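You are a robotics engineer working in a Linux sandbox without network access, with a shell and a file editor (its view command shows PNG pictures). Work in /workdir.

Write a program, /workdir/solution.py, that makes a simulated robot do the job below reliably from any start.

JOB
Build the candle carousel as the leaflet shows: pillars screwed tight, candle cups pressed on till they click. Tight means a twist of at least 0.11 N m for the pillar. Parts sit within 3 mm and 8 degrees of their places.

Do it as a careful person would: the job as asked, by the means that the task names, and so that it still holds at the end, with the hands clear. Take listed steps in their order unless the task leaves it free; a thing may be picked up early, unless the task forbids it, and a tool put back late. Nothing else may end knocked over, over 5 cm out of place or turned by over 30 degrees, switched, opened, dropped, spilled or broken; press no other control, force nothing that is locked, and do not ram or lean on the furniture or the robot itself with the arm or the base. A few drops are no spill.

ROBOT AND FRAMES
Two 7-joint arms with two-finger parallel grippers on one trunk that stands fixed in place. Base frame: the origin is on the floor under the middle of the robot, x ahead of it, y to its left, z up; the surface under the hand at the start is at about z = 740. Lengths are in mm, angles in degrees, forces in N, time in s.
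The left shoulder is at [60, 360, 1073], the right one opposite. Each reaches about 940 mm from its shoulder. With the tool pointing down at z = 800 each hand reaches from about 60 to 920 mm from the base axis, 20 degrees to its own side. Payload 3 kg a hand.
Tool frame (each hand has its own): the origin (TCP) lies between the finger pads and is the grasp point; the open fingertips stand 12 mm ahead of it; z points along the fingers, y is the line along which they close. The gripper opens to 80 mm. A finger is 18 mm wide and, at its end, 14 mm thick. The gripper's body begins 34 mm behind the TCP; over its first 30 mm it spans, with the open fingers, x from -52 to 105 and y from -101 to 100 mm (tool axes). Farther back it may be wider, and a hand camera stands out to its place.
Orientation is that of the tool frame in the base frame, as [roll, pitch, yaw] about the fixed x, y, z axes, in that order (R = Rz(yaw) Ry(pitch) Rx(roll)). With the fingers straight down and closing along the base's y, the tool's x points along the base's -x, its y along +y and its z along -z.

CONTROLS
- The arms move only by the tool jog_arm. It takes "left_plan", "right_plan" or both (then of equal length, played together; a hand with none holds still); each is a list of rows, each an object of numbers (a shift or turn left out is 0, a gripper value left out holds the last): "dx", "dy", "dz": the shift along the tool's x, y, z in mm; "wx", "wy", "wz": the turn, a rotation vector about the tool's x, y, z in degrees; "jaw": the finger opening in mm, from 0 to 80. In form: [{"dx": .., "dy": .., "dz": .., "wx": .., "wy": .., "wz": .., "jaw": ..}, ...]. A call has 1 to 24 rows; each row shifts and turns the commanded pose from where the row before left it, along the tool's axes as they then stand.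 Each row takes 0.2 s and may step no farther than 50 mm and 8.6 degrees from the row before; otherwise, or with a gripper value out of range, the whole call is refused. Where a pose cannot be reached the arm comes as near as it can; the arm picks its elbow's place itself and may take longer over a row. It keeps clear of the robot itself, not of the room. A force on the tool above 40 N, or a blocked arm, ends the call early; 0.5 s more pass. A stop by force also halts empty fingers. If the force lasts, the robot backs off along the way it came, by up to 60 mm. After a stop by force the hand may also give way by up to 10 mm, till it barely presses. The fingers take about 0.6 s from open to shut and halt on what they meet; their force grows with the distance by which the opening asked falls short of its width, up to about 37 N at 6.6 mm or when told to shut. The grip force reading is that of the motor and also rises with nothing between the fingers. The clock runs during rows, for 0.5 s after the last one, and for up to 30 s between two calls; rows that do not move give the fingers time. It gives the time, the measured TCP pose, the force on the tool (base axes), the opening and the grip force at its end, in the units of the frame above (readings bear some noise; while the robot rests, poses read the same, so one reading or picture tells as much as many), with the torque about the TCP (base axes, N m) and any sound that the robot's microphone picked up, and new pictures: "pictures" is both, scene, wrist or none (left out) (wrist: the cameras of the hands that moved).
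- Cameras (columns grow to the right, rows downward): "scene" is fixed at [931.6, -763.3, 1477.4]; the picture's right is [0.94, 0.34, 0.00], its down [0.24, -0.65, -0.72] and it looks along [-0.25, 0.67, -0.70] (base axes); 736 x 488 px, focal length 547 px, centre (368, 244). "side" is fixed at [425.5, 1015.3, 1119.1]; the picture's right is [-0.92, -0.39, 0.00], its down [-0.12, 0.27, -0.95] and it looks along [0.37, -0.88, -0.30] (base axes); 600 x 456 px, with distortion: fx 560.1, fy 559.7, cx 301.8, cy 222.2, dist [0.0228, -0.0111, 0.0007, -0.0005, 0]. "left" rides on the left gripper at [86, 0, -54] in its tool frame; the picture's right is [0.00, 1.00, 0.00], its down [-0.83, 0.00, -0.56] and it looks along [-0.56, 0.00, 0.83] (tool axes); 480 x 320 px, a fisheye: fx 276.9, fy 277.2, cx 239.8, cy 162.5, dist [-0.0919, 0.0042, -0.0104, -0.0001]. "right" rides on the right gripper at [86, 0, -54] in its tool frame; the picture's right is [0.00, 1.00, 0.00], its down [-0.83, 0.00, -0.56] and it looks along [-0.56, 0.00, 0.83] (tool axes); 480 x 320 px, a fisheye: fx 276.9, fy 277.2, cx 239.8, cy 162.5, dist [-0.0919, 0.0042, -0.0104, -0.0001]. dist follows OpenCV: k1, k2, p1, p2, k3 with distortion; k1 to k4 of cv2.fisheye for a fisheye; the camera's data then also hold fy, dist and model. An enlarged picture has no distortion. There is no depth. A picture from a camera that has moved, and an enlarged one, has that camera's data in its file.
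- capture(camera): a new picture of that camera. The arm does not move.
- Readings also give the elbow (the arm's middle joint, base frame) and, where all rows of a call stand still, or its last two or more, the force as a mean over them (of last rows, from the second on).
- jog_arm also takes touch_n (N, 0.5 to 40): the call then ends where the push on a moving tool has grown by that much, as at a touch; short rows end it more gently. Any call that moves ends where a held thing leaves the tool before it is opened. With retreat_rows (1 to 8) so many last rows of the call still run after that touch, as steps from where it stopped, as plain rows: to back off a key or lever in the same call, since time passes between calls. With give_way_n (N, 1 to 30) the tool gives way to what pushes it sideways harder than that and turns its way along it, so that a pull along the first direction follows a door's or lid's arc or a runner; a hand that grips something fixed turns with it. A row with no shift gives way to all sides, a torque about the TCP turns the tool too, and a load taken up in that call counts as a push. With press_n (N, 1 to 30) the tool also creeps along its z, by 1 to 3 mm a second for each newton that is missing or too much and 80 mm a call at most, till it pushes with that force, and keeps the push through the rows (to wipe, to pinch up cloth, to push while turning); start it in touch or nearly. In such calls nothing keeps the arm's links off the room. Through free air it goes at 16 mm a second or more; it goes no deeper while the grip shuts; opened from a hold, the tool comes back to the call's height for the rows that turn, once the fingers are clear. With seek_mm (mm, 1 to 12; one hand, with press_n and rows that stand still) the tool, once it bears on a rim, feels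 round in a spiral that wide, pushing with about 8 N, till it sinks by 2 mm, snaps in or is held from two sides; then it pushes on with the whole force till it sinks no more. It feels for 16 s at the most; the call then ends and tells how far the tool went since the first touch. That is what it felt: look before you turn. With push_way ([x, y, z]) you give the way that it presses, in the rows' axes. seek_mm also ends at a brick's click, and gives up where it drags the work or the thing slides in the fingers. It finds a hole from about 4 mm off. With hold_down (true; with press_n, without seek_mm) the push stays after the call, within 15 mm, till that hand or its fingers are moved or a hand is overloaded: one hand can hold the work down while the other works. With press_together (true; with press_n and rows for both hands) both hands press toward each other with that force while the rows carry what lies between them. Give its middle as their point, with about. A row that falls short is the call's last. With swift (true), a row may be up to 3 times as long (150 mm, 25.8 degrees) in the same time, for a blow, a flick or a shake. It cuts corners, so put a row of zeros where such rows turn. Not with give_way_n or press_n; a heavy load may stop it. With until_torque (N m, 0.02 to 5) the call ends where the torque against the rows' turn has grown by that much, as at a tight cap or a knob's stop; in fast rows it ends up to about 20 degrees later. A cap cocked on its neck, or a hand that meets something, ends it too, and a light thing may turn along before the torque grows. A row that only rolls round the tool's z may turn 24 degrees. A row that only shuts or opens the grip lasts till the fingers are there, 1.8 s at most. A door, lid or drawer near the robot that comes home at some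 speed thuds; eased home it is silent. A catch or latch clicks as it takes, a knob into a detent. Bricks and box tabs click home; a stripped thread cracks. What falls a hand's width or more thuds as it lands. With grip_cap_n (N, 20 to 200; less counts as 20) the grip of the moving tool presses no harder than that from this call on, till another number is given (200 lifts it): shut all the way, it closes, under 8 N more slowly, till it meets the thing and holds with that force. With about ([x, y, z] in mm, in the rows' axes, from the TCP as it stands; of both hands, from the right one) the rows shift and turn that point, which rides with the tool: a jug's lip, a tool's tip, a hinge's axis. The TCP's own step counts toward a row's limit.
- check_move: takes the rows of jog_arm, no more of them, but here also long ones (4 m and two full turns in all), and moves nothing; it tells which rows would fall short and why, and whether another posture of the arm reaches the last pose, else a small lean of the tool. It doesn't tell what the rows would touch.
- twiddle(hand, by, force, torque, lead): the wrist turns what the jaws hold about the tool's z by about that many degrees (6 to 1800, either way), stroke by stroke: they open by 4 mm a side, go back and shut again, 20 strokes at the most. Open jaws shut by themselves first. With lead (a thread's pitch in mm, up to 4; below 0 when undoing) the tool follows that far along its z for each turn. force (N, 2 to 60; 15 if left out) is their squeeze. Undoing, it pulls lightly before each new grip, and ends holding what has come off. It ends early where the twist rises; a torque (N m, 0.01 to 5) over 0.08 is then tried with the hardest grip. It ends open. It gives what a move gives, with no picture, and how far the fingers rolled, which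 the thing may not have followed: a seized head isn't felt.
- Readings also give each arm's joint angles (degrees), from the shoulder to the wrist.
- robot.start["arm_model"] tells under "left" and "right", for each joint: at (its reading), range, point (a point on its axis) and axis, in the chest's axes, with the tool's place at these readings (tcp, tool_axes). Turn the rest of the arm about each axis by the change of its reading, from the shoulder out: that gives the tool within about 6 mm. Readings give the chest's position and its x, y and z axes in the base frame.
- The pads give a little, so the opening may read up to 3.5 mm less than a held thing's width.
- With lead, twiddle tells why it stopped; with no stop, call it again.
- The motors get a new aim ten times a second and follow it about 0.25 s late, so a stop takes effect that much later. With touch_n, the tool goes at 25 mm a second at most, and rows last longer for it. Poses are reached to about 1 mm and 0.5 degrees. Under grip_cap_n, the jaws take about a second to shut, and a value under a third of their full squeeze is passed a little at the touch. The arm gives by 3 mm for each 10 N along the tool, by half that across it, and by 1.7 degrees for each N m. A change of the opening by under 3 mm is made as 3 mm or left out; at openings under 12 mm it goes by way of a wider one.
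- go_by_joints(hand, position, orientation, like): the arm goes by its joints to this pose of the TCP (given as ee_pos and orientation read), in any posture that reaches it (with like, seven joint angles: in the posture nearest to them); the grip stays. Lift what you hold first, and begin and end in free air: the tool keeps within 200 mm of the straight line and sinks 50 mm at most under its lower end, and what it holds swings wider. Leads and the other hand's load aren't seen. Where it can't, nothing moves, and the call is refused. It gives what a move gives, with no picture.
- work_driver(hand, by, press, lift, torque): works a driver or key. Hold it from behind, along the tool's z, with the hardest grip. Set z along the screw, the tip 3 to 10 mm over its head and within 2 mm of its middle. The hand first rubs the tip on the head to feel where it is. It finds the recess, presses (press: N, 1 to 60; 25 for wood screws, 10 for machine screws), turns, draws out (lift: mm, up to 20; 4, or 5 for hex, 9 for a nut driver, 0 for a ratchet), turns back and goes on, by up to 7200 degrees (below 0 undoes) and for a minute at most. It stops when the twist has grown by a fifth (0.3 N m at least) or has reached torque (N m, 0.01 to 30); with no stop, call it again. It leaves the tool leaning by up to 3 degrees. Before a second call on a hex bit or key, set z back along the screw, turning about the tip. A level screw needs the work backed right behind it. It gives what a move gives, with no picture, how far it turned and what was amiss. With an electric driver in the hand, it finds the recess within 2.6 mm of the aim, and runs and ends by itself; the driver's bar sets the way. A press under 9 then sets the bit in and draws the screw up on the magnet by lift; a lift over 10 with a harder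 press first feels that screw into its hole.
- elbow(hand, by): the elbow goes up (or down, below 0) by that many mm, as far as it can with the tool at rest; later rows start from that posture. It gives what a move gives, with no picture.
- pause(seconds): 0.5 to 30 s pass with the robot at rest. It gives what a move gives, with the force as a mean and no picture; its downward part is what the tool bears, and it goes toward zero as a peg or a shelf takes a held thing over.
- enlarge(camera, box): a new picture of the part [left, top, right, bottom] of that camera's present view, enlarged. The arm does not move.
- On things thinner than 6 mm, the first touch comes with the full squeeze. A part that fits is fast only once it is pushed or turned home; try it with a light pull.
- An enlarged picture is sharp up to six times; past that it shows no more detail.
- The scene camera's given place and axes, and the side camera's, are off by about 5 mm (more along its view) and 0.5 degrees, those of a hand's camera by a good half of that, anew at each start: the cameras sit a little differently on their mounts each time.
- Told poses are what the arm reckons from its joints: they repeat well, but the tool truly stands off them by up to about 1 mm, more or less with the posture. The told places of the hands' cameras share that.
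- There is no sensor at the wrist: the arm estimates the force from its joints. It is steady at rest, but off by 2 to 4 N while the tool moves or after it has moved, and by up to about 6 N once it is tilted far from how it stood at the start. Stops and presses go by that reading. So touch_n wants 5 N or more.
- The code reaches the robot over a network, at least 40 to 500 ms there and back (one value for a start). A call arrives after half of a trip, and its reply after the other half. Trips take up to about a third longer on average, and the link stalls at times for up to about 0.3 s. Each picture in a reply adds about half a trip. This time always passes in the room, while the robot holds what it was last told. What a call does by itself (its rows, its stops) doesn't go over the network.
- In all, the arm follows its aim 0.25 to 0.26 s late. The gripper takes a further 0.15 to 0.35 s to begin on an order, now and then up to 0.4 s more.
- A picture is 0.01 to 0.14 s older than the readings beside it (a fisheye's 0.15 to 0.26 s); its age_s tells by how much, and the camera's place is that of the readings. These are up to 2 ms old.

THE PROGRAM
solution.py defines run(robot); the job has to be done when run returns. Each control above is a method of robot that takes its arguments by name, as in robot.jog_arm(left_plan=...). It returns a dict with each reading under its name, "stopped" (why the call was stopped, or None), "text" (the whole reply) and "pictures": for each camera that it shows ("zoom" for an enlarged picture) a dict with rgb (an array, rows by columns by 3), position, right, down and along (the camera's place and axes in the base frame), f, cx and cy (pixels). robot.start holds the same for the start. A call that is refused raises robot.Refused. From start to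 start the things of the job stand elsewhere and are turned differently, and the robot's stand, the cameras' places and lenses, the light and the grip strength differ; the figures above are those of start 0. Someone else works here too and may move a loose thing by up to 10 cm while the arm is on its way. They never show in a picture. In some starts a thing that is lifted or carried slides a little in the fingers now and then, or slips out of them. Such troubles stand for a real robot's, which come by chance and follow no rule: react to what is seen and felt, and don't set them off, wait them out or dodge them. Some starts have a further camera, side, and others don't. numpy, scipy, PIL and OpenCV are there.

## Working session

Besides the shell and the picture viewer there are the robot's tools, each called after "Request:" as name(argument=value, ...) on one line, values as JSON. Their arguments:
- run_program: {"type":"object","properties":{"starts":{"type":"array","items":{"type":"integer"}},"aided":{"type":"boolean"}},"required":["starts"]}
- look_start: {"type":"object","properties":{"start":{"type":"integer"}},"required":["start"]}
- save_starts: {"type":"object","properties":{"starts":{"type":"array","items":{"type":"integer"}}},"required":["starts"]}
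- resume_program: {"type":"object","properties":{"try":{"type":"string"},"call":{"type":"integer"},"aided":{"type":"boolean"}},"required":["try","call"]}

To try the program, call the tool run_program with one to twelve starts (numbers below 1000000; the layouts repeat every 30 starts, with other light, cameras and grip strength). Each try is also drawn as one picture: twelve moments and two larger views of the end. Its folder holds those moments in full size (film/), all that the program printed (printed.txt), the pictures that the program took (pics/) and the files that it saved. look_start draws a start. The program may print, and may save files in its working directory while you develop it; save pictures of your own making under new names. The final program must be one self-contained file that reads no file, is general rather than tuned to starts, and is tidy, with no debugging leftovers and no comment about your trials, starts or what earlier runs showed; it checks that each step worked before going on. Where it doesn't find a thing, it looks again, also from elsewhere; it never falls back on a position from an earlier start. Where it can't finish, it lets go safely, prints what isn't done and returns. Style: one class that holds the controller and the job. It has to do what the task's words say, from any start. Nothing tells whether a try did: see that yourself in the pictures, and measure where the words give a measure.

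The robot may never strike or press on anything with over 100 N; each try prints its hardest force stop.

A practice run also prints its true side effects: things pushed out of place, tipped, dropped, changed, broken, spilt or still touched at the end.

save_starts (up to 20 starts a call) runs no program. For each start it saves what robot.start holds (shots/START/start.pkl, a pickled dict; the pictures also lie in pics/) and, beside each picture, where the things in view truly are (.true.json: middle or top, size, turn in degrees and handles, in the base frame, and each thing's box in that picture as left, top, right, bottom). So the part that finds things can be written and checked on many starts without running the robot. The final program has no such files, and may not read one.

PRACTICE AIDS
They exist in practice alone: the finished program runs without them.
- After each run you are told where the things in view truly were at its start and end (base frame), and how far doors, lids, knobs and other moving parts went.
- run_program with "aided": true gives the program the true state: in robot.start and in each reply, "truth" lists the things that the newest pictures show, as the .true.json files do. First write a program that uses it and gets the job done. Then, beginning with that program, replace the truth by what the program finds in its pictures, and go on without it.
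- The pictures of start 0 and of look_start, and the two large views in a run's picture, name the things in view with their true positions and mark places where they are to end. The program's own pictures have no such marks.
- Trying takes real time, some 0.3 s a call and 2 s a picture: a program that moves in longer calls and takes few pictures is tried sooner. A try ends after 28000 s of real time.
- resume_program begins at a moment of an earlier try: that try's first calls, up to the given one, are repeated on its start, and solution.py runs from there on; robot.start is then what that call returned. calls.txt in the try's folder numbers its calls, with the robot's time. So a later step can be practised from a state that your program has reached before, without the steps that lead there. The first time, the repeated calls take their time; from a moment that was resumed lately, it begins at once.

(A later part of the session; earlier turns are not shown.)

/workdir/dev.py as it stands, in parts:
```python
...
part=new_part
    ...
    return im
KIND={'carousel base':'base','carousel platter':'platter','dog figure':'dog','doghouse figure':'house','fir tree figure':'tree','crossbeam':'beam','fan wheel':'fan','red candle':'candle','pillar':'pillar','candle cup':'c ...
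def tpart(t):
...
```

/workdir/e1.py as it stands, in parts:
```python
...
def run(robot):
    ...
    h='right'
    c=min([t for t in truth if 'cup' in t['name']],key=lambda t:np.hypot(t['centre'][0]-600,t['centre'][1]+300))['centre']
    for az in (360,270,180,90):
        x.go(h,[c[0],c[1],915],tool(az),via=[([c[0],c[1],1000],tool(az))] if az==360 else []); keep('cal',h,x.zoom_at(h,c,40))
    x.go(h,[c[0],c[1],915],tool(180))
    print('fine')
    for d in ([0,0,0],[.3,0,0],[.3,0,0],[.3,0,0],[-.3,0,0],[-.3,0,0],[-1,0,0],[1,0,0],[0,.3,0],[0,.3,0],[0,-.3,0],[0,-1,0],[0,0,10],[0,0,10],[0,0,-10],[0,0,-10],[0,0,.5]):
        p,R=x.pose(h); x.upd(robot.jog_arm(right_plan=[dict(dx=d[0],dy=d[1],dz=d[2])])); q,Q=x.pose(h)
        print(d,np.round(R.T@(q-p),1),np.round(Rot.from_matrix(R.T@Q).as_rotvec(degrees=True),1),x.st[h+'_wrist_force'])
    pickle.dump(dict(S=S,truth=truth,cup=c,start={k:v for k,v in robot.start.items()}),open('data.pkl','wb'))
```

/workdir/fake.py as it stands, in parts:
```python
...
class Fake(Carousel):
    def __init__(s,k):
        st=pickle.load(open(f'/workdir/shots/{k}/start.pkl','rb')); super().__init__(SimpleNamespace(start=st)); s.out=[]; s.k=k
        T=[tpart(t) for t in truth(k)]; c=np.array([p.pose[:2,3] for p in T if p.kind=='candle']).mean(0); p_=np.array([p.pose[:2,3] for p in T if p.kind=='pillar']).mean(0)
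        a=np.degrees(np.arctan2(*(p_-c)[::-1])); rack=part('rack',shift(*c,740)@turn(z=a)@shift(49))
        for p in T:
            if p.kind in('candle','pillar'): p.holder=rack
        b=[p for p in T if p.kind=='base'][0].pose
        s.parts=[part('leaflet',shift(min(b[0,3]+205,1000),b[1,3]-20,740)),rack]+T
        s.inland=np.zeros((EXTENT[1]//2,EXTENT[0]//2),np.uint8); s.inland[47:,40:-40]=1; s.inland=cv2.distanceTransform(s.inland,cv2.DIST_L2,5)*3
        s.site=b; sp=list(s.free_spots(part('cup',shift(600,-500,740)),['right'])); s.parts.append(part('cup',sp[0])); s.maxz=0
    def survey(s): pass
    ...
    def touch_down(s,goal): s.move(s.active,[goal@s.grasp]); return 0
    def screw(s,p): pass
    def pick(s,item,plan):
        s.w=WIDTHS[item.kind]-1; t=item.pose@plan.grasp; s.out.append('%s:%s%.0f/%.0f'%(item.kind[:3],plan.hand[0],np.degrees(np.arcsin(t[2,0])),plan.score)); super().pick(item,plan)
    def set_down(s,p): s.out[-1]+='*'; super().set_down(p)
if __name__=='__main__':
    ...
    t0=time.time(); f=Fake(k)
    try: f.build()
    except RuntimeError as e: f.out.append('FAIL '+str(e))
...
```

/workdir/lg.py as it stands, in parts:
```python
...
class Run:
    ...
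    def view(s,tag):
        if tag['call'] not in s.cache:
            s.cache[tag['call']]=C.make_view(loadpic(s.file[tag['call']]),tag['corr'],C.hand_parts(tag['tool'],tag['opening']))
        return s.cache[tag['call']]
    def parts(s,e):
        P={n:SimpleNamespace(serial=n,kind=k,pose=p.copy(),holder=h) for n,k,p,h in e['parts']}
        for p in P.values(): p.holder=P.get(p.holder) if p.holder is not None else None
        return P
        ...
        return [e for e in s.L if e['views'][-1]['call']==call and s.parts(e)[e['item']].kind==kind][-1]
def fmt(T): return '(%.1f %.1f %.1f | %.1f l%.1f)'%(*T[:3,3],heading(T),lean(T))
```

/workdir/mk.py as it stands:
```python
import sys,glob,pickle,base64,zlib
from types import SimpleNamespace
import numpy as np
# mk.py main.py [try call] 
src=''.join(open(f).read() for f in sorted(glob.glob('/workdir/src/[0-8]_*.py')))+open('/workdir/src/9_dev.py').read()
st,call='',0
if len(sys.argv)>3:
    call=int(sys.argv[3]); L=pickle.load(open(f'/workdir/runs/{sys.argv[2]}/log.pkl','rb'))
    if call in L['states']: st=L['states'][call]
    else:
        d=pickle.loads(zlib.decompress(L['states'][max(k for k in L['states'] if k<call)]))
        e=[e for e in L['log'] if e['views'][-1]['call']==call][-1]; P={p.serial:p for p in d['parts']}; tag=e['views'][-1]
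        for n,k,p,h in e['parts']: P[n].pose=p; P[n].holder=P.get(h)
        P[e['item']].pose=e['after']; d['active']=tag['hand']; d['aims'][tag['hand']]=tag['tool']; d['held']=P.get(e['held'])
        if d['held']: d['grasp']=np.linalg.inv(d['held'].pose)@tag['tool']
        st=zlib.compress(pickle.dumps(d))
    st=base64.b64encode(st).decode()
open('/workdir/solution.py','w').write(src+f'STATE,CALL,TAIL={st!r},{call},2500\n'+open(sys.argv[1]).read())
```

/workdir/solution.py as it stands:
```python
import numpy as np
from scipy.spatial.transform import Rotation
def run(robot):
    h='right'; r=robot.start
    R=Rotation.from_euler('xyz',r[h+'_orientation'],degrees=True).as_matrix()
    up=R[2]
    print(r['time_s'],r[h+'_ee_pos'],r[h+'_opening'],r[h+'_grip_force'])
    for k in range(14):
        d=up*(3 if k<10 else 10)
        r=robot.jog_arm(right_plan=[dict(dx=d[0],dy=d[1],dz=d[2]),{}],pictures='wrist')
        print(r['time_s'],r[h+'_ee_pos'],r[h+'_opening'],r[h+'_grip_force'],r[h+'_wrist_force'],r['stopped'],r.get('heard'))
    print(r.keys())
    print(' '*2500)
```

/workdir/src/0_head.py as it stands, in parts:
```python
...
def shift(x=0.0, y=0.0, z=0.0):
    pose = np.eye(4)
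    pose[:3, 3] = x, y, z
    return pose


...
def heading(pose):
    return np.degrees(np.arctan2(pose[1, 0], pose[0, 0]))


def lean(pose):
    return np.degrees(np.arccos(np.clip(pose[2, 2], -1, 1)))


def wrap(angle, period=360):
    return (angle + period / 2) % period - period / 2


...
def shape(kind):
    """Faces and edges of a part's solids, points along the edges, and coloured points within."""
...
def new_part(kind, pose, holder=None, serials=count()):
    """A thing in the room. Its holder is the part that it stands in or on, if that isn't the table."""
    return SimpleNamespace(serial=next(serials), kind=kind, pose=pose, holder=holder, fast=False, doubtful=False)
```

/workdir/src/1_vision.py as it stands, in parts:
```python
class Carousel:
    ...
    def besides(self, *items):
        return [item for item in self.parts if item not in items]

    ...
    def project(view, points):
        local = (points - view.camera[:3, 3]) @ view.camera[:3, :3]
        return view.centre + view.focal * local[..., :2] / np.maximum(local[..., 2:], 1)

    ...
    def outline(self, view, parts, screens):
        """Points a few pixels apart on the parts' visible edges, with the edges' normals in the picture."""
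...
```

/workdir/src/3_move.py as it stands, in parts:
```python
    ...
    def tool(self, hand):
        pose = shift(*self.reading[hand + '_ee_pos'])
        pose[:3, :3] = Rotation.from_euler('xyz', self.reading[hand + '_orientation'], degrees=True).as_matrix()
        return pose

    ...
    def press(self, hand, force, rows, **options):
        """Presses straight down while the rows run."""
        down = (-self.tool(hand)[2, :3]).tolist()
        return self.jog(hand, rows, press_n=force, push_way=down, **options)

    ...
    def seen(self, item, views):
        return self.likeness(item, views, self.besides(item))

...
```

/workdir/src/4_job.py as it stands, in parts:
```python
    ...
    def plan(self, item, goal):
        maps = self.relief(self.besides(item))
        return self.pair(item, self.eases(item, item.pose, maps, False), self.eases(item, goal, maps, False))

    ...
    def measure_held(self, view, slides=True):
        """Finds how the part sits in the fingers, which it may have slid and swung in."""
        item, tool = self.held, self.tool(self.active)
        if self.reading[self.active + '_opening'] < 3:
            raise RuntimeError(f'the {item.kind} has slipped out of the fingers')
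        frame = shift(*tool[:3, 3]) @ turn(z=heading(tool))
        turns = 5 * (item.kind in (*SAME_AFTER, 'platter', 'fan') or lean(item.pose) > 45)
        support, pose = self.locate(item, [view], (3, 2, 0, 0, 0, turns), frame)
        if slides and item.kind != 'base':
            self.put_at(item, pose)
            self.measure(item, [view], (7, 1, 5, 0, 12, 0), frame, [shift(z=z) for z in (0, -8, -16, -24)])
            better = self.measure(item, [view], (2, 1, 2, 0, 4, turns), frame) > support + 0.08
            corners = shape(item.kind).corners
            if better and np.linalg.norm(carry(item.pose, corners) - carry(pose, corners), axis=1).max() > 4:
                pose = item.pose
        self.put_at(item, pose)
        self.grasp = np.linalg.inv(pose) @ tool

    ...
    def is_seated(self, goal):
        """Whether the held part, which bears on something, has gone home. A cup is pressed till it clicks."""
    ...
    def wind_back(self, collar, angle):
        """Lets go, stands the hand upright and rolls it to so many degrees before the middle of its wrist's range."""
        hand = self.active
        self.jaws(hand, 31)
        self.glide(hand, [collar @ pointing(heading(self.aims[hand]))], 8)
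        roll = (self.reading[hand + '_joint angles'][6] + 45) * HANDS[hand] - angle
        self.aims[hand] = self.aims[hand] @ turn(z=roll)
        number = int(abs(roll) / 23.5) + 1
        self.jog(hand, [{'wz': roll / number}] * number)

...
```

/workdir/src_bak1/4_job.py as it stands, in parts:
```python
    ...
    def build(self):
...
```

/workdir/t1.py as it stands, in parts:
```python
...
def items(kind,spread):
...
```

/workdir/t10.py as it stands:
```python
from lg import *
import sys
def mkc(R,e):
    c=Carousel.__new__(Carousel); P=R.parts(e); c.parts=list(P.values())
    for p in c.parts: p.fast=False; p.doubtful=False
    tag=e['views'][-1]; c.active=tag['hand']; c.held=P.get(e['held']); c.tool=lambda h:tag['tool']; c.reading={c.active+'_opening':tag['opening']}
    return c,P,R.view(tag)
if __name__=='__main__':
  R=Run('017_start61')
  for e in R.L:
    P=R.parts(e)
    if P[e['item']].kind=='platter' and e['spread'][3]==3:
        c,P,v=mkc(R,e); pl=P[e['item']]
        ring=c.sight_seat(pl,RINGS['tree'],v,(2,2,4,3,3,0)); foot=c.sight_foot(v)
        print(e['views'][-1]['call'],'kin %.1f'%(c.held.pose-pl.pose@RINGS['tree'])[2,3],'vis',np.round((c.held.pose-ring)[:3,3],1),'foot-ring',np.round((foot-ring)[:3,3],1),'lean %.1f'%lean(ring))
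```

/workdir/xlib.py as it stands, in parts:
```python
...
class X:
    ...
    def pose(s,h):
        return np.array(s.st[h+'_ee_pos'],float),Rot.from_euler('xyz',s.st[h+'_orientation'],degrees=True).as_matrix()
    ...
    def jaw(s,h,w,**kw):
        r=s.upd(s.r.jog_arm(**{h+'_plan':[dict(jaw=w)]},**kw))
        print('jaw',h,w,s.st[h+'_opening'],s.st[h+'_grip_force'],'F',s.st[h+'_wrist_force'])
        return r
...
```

```bash
cd /workdir; cat dev.py; cat lay.py | head -40; cat t12.py; cat > src/9_dev.py <<'EOF'


import pickle, time, traceback, base64, zlib
KIND={'carousel base':'base','carousel platter':'platter','dog figure':'dog','doghouse figure':'house','fir tree figure':'tree','crossbeam':'beam','fan wheel':'fan','red candle':'candle','pillar':'pillar','candle cup':'cup'}
class Proxy:
    def __init__(s,r,n): s.r=r; s.n=n; s.start=r.start; s.Refused=r.Refused; s.truth=r.start.get('truth',[]); s.last=None
    def __getattr__(s,name):
        f=getattr(s.r,name)
        def g(**kw):
            s.n+=1; r=f(**kw); s.last=r
            if r.get('truth') and name=='capture': s.truth=r['truth']
            if name=='twiddle': print('   #%d'%s.n,'twiddle',r[kw['hand']+'_ee_pos'],r['text'][r['text'].find('fingers rolled'):][:300].replace('\n',' '))
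            if name=='jog_arm':
                h='left' if 'left_plan' in kw else 'right'; o={k:v for k,v in kw.items() if 'plan' not in k and k!='push_way'}
                extra=[l for l in r['text'].split('\n') if any(w in l for w in('sound','click','heard','since','thud','crack','left the','slid','short'))]
                if r['stopped'] or 'press_n' in kw or extra: print('   #%d'%s.n,h,o,r[h+'_ee_pos'],'F',r[h+'_wrist_force'],'Mz',r[h+'_moment'][2],'w',r[h+'_opening'],(r['stopped'] or '')[:110].replace('stopped in ','').replace('the force on the tool changed by as much as was asked; the commanded pose now lies on','touch'),extra)
            return r
        return g
def fmt(T): return '(%.1f %.1f %.1f | %.1f l%.1f)'%(*T[:3,3],heading(T),lean(T))
class Dev(Carousel):
    log=[]; states={}
    def say(s,*a): print('#%d t%.0f'%(s.robot.n,s.reading['time_s']),*a)
    def view_from(s,hand,pic):
        v=super().view_from(hand,pic); v.tag=dict(call=s.robot.n,hand=hand,tool=s.tool(hand),opening=s.reading[hand+'_opening'],corr=s.corrections[hand],zoom=pic.get('model')!='fisheye',green=s.greens.get(hand)); return v
    def err(s,item,T):
        L=[t for t in s.robot.truth if KIND.get(t['name'])==item.kind]; e=''
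        if L:
            m=(T@shift(2*(item.kind=='dog'),0,shape(item.kind).middle[2]))[:3,3]
            t=min(L,key=lambda t:np.linalg.norm(t['centre']-m)); d=m-t['centre']
            if np.hypot(*d[:2])<40: e='err %.1f %.1f %.1f'%tuple(d)+(' yaw %.1f'%wrap(heading(T)-t['yaw'],PERIODS.get(item.kind,180)) if item.kind in(*PERIODS,'beam') else '')
        return e
    def locate(s,item,views,spread,frame=None,starts=(np.eye(4),),focus=None):
        before=item.pose; snap=[(p.serial,p.kind,p.pose,p.holder and p.holder.serial,p.fast) for p in s.parts]
        q,T=super().locate(item,views,spread,frame,starts,focus)
        s.log.append(dict(views=[v.tag for v in views],parts=snap,item=item.serial,held=s.held and s.held.serial,after=T,q=q,spread=spread,frame=frame,truth=s.robot.truth,focus=bool(focus)))
        s.say('  fit',item.kind,'held' if item is s.held else '','Z' if views[0].tag['zoom'] else 'W','F' if focus else '','q%.2f'%q,fmt(T),'d',np.round((T-before)[:3,3],1),s.err(item,T))
        try:
            v=views[-1]; im=(255*(v.rgb/255.)**.7).astype(np.uint8); P,n=s.outline(v,[new_part(item.kind,T)],s.besides(item)); uv=s.project(v,P)
            for u,w in uv: im[int(round(w)),int(round(u))]=(0,255,255)
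            if not v.tag['zoom'] and len(uv): a0=np.maximum(uv.min(0)-25,0).astype(int);b0=(uv.max(0)+25).astype(int); im=im[a0[1]:b0[1],a0[0]:b0[0]]
            cv2.imwrite('ov_%04d_%s.jpg'%(v.tag['call'],item.kind),im[...,::-1],[1,90])
        except Exception as x: pass
        return q,T
    def measure_held(s,view,slides=True):
        b=s.held.pose; super().measure_held(view,slides); s.say('  HELD',s.held.kind,fmt(s.held.pose),'d',np.round((s.held.pose-b)[:3,3],1),s.err(s.held,s.held.pose) if not view.tag['zoom'] else '')
    def press(s,hand,force,rows,**o):
        r=super().press(hand,force,rows,**o)
        if s.held and getattr(s,'goal',None) is not None: s.say('  PROUD',s.held.kind,force,np.round((s.held.pose-s.goal)[[2,0,1],3],1))
        return r
    def foot_tint(s,view):
        r=super().foot_tint(view); s.say('  tint %.2f'%r); return r
    def pick(s,item,plan,rise=30):
        t=item.pose@plan.grasp; s.say('PICK',item.kind,plan.hand,'score %.1f az %.0f tilt %.0f'%(getattr(plan,'score',0),heading(t),np.degrees(np.arcsin(t[2,0]))),fmt(item.pose)); super().pick(item,plan,rise); s.say('  opening',s.reading[plan.hand+'_opening'],s.reading[plan.hand+'_grip_force'],'joints',s.reading[plan.hand+'_joint angles'])
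    def touch_down(s,goal):
        s.goal=goal; e=np.round((s.held.pose-goal)[:2,3],1); super().touch_down(goal); t=s.tool(s.active); s.say('  touch %.1f'%(s.held.pose-goal)[2,3],'off',e,np.round((s.held.pose-goal)[:2,3],1),'az %.0f'%heading(t))
    def glide(s,hand,poses,*a,**k):
        n=s.robot.n
        try: return super().glide(hand,poses,*a,**k)
        finally:
            e=(s.tool(hand)-poses[-1])[:3,3]
            if np.linalg.norm(e)>1.5 or (s.robot.n>n+1 and len(poses)<3): s.say('  glide calls',s.robot.n-n,'err',np.round(e,1),s.reading[hand+'_joint angles'])
    def release(s,holder=None):
        s.say('  release',s.held.kind,fmt(s.held.pose)); super().release(holder)
    def snapshot(s,what):
        d={k:v for k,v in s.__dict__.items() if k not in('robot','reading','seats')}
        d['lenses']={h:dict(l,rgb=np.zeros(l['rgb'].shape,np.uint8)) for h,l in s.lenses.items()}
        s.states[s.robot.n]=zlib.compress(pickle.dumps(d)); s.say('=====',what,'cpu %.0f'%time.process_time())
        pickle.dump(dict(log=s.log,states=s.states),open('log.pkl','wb'))
    def mount(s,kind,*a): s.snapshot(kind); return super().mount(kind,*a)
    def draw_base_near(s): s.snapshot('base'); return super().draw_base_near()
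    def work(s):
        s.snapshot('work')
        if s.reading['time_s']>LIMIT: raise SystemExit
        try: return super().work()
        except Exception as e:
            s.say('!!!!!',e if type(e) is RuntimeError else traceback.format_exc()[-900:]); s.snapshot('mishap')
            s.mishaps=getattr(s,'mishaps',0)+1
            if s.mishaps>MISHAPS: raise SystemExit
            raise
    def let_go(s):
        try: return super().let_go()
        except Exception as e: s.say('!!!!! let_go',e if type(e) is RuntimeError else traceback.format_exc()[-900:]); raise
    def find(s,item,views):
        super().find(item,views); s.say('FOUND',item.kind,fmt(item.pose),'seen %.2f'%s.seen(item,views),s.err(item,item.pose))
LIMIT,MISHAPS=2200,6
def run(robot):
    if STATE:
        c=Dev.__new__(Dev); c.__dict__.update(pickle.loads(zlib.decompress(base64.b64decode(STATE)))); c.robot=Proxy(robot,CALL); c.reading=dict(robot.start); c.mishaps=0
    else: c=Dev(Proxy(robot,0))
    try: main(c)
    except BaseException: print(traceback.format_exc()[-900:])
    c.snapshot('end')
    print(' '*TAIL)
EOF
cat > m_full.py <<'EOF'
def main(c):
    c.run()
EOF
sed -i 's/for n,k,p,h in e\[.parts.\]: P\[n\].pose=p; P\[n\].holder=P.get(h)/for n,k,p,h,f in e["parts"]: P[n].pose=p; P[n].holder=P.get(h); P[n].fast=f/' mk.py; grep -n 'for n,k' mk.py
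```

```text
import pickle,glob,numpy as np,cv2,time
exec(''.join(open(f).read() for f in sorted(glob.glob('/workdir/src/[0-8]_*.py'))))
part=new_part
from rect import tile,save
C=Carousel.__new__(Carousel)
KS=(30,31,32,34,37,42,44,49,51,54,55,56)
def load(k): return pickle.load(open(f'/workdir/runs/012_start{k}/data.pkl','rb'))
def T44(pR):
    T=np.eye(4);T[:3,3]=pR[0];T[:3,:3]=pR[1];return T
def draw(view,parts,screens=(),sc=1,gamma=.7,crop=False):
    im=(255*(view.rgb/255.)**gamma).astype(np.uint8); im=cv2.resize(im,None,fx=sc,fy=sc,interpolation=cv2.INTER_CUBIC)
    P,n=C.outline(view,parts,screens); uv=(C.project(view,P)+.5)*sc-.5
    for u,v in uv: im[int(round(v)),int(round(u))]=(0,255,255)
    if crop and len(uv):
        a=np.maximum(uv.min(0)-15,0).astype(int);b=(uv.max(0)+15).astype(int); im=im[a[1]:b[1],a[0]:b[0]]
    return im
KIND={'carousel base':'base','carousel platter':'platter','dog figure':'dog','doghouse figure':'house','fir tree figure':'tree','crossbeam':'beam','fan wheel':'fan','red candle':'candle','pillar':'pillar','candle cup':'cup'}
def tpart(t):
    p=shift(t['centre'][0],t['centre'][1],t['foot_top_z'][0])@turn(z=t['yaw']); k=KIND[t['name']]
    return part(k,p@shift(-2) if k=='dog' else p)
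from scipy.spatial import cKDTree
def refine(kind,build,par,items,sig=None,iters=6,first=True):
    """items: list of dict(parts,views,spread,frame,screens); joint GN over shape parameters"""
    names=list(par); x0=np.array([par[n] for n in names],float); x=x0.copy(); sg=np.array([(sig or {}).get(n,1.) for n in names])
    def setp(x): SOLIDS[kind]=build(SimpleNamespace(**dict(zip(names,x)))); shape.cache_clear()
    for it in items: it['o']=[p.pose for p in it['parts']]; it.setdefault('screens',()); it.setdefault('frame',it['parts'][0].pose)
    for k in range(iters):
        setp(x); Q=[]
        for it in items:
            for p,o in zip(it['parts'],it['o']): p.pose=o
            it['q']=C.fit(it['parts'],it['views'],it['spread'],it['screens'],it['frame']); Q.append(it['q'])
            it['tr']=C.traces(it['views'],it['parts'],it['screens'],it['frame'],np.array(it['spread'],float)); it['J']=[[] for _ in it['tr']]
        for j in range(len(x)):
            y=x.copy(); y[j]+=.1; setp(y)
            for it in items:
                for (v,px,n,f),J in zip(it['tr'],it['J']):
                    P2,n2=C.outline(v,it['parts'],it['screens']); p2=C.project(v,P2)
                    e=lambda p,n:np.c_[p,15*(n[:,0]**2-n[:,1]**2),30*n.prod(1)]
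                    d,i=cKDTree(e(p2,n2)).query(e(px,n)); m=n+n2[i]*np.sign((n*n2[i]).sum(1))[:,None]; m/=np.linalg.norm(m,axis=1)[:,None]
                    dd=((p2[i]-px)*m).sum(1); J.append(np.where((d<6)&(np.abs(dd)>.01),dd,0)*10)
        A=np.diag(1/sg**2); b=(x0-x)/sg**2; w0=[4,3,2,1.5][min(k,3)] if first else 1.5
        for it in items:
            n_=len(x); M=np.zeros((n_+6,n_+6)); M[n_:,n_:]=4*np.eye(6); r=np.zeros(n_+6)
            D=np.linalg.inv(it['frame'])@it['parts'][0].pose@np.linalg.inv(it['o'][0])@it['frame']
            it['step']=np.r_[D[:3,3],Rotation.from_matrix(D[:3,:3]).as_rotvec(degrees=True)]
            r[n_:]=-4*it['step']/np.maximum(it['spread'],1e-6)*(np.array(it['spread'])>0)
            for (v,px,n,f),J in zip(it['tr'],it['J']):
                g,c=C.nearest_edges(v,px,n,w0); w=.3*c/(1+(g/w0)**2)**2
                R=np.c_[np.array(J).T,np.einsum('ni,nij->nj',n,f)]; M+=(R.T*w)@R; r+=(R.T*w)@g
            K=M[:n_,n_:]@np.linalg.inv(M[n_:,n_:]); A+=M[:n_,:n_]-K@M[n_:,:n_]; b+=r[:n_]-K@r[n_:]
        x+=np.clip(np.linalg.solve(A,b),-1,1)
    setp(x); print(kind,'q',np.round([np.min(Q),np.mean(Q)],2),{n:round(float(v),2) for n,v in zip(names,x)})
    return dict(zip(names,x))
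def calib(pics,T,w=80):
    V=[C.make_view(p) for p in pics]; H=C.hand_parts(T,w); o=H[0].pose; F=V[0].camera
    q=C.fit(H[:2],V,(6,6,11,0,0,.6),H[2:],F); return np.linalg.inv(F)@o@np.linalg.inv(H[0].pose)@F,q
def sview(s,cal): return C.make_view(s['pic'],cal,C.hand_parts(T44(s['pose']),s['opening']))

_s=pickle.load(open('/workdir/shots/0/start.pkl','rb')); C.arms=_s['arm_model']; C.chest=shift(*_s['chest position']); C.table=740
import json,glob,numpy as np
def truth(k):
    seen=[]
    for f in sorted(glob.glob(f'/workdir/shots/{k}/pics/*.true.json')):
        for t in json.load(open(f))['things']:
            if not any(s['name']==t['name'] and np.linalg.norm(np.subtract(s['centre'],t['centre']))<3 for s in seen): seen.append(t)
    return seen
if __name__=='__main__':
    import cv2
    from rect import tile,save
    ims=[]
    for k in range(30):
        im=np.full((190,450,3),255,np.uint8); s=1/3
        P=lambda x,y:(int((660-y)*s),int((1050-x)*s))
        for sy in (360,-360): cv2.circle(im,P(60,sy),int(800*s),(200,200,200),1)
        cv2.line(im,P(530,700),P(530,-700),(0,0,0),1)
        T=truth(k)
        for t in T:
            x,y,_=t['centre'];n=t['name'];a=np.radians(t['yaw']);d=np.array([np.cos(a),np.sin(a)])
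            if 'base' in n:
                cv2.circle(im,P(x,y),int(110*s),(120,70,30),1)
                for g in(-71,71): cv2.circle(im,P(x+g*d[0],y+g*d[1]),3,(0,0,0),-1)
            elif 'platter' in n: cv2.circle(im,P(x,y),int(50*s),(0,0,0),1)
            elif 'fan' in n: cv2.circle(im,P(x,y),int(85*s),(200,160,0),1)
            elif 'beam' in n: cv2.line(im,P(x-85*d[0],y-85*d[1]),P(x+85*d[0],y+85*d[1]),(120,70,30),7)
            elif 'cup' in n: cv2.circle(im,P(x,y),5,(220,170,0),-1)
            elif 'candle' in n: cv2.circle(im,P(x,y),3,(255,0,0),-1)
            elif 'pillar' in n: cv2.circle(im,P(x,y),4,(0,0,0),-1)
            else:
                c=(0,150,0) if 'tree' in n else (255,0,255) if 'house' in n else (0,0,255)
                cv2.circle(im,P(x,y),4,c,-1); cv2.line(im,P(x,y),P(x+30*d[0],y+30*d[1]),c,1)
        cv2.putText(im,f'{k} n={len(T)}',(3,14),0,.5,(0,0,0),1); ims.append(im)
    save('pics/lay.png',tile(ims,1820))
from t10 import *
import time
# in-hand slide detection: false alarms and recovery of synthetic slides
rng=np.random.default_rng(1)
for name in sys.argv[1:]:
  R=Run(name)
  for e in R.L:
    tag=e['views'][-1]
    if e['held']==e['item'] and not tag['zoom']:
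        c,P,v=mkc(R,e); it=c.held
        if it.kind=='base': continue
        it.pose=e['after'].copy(); t0=time.time(); c.measure_held(v); T=it.pose.copy(); dt=time.time()-t0
        cs=shape(it.kind).corners; err=lambda A,B:np.linalg.norm(carry(A,cs)-carry(B,cs),axis=1).max()
        out=[]; F=shift(*tag['tool'][:3,3])@turn(z=heading(tag['tool']))
        for s in ((0,0,5,0),(0,0,11,0),(4,0,9,6),(0,0,3,-10)):
            it.pose=F@shift(*s[:3])@turn(y=s[3])@np.linalg.inv(F)@T; c.measure_held(v); out.append('%.1f'%err(it.pose,T))
        print(name[-3:],tag['call'],it.kind,'change %.1f'%err(T,e['after']),'residual',*out,'%.1fs'%dt)
13:        for n,k,p,h,f in e["parts"]: P[n].pose=p; P[n].holder=P.get(h); P[n].fast=f
```

```bash
cd /workdir; python3 - <<'EOF'
s=open('fake.py').read()
s=s.replace("s.parts.append(part('cup',sp[0])); s.maxz=0","s.parts.append(part('cup',sp[0])); s.site=None")
s=s.replace("    def screw(s,p): pass\n","    def screw(s,p,n): p.fast=True\n    def foot_tint(s,v): return 0\n    def is_seated(s,g): return True\n    def press(s,*a,**k): pass\n")
s=s.replace("def pick(s,item,plan):","def pick(s,item,plan,rise=30):").replace("super().pick(item,plan)","super().pick(item,plan,rise)")
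s=s.replace("def set_down(s,p): s.out[-1]+='*'; super().set_down(p)","def set_down(s,p,a): s.out[-1]+='*'; super().set_down(p,a)")
s=s.replace("try: f.build()","try: f.work()")
open('fake.py','w').write(s)
EOF
(timeout 550 python3 fake.py 0 2 4 6 8 10 12 14 > f0.txt 2>&1 &  timeout 550 python3 fake.py 1 3 5 7 9 11 13 15 > f1.txt 2>&1; wait); cat f0.txt f1.txt
```

```text
0 site [660. -30.] 10 hou:r-15/18* dog:r0/19* 54
2 site [648.  30.] 10 hou:r0/19* dog:r0/16* 56
4 site [660. -80.] 10 hou:r0/19* dog:r0/19* 53
6 site [660. -50.] 10 dog:r20/13* 47
8 site [660.  10.] 10 hou:r0/19* dog:r20/13* 48
10 site [660. -50.] 10  46
12 site [684. -80.] 10 hou:r0/16* dog:r0/19* 60
14 site [684.  40.] 0  59
1 site [672. -90.] 10 dog:r0/19* hou:r0/19* can:r0/19* 60
3 site [672.  40.] 10 hou:r30/15* 57
5 site [660. -30.] 10 tre:r20/10* hou:r0/19* dog:l0/19* 48
7 site [660. -20.] 10 hou:r0/19* cup:r0/19* hou:r0/19* dog:r33/11* 57
9 site [660. -30.] 10 tre:r20/13* 43
11 site [684. -40.] 10 hou:r0/19* tre:r43/5* hou:r0/19* 59
13 site [672.  10.] 10 dog:r-15/17* 56
15 site [660.   0.] 10 hou:r0/19* hou:r-0/19* dog:r0/19* fan:l-32/12* 71
```

```bash
cd /workdir; python3 mk.py m_full.py; python3 -c "import ast;ast.parse(open('solution.py').read())"
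```

```text
(no output)
```

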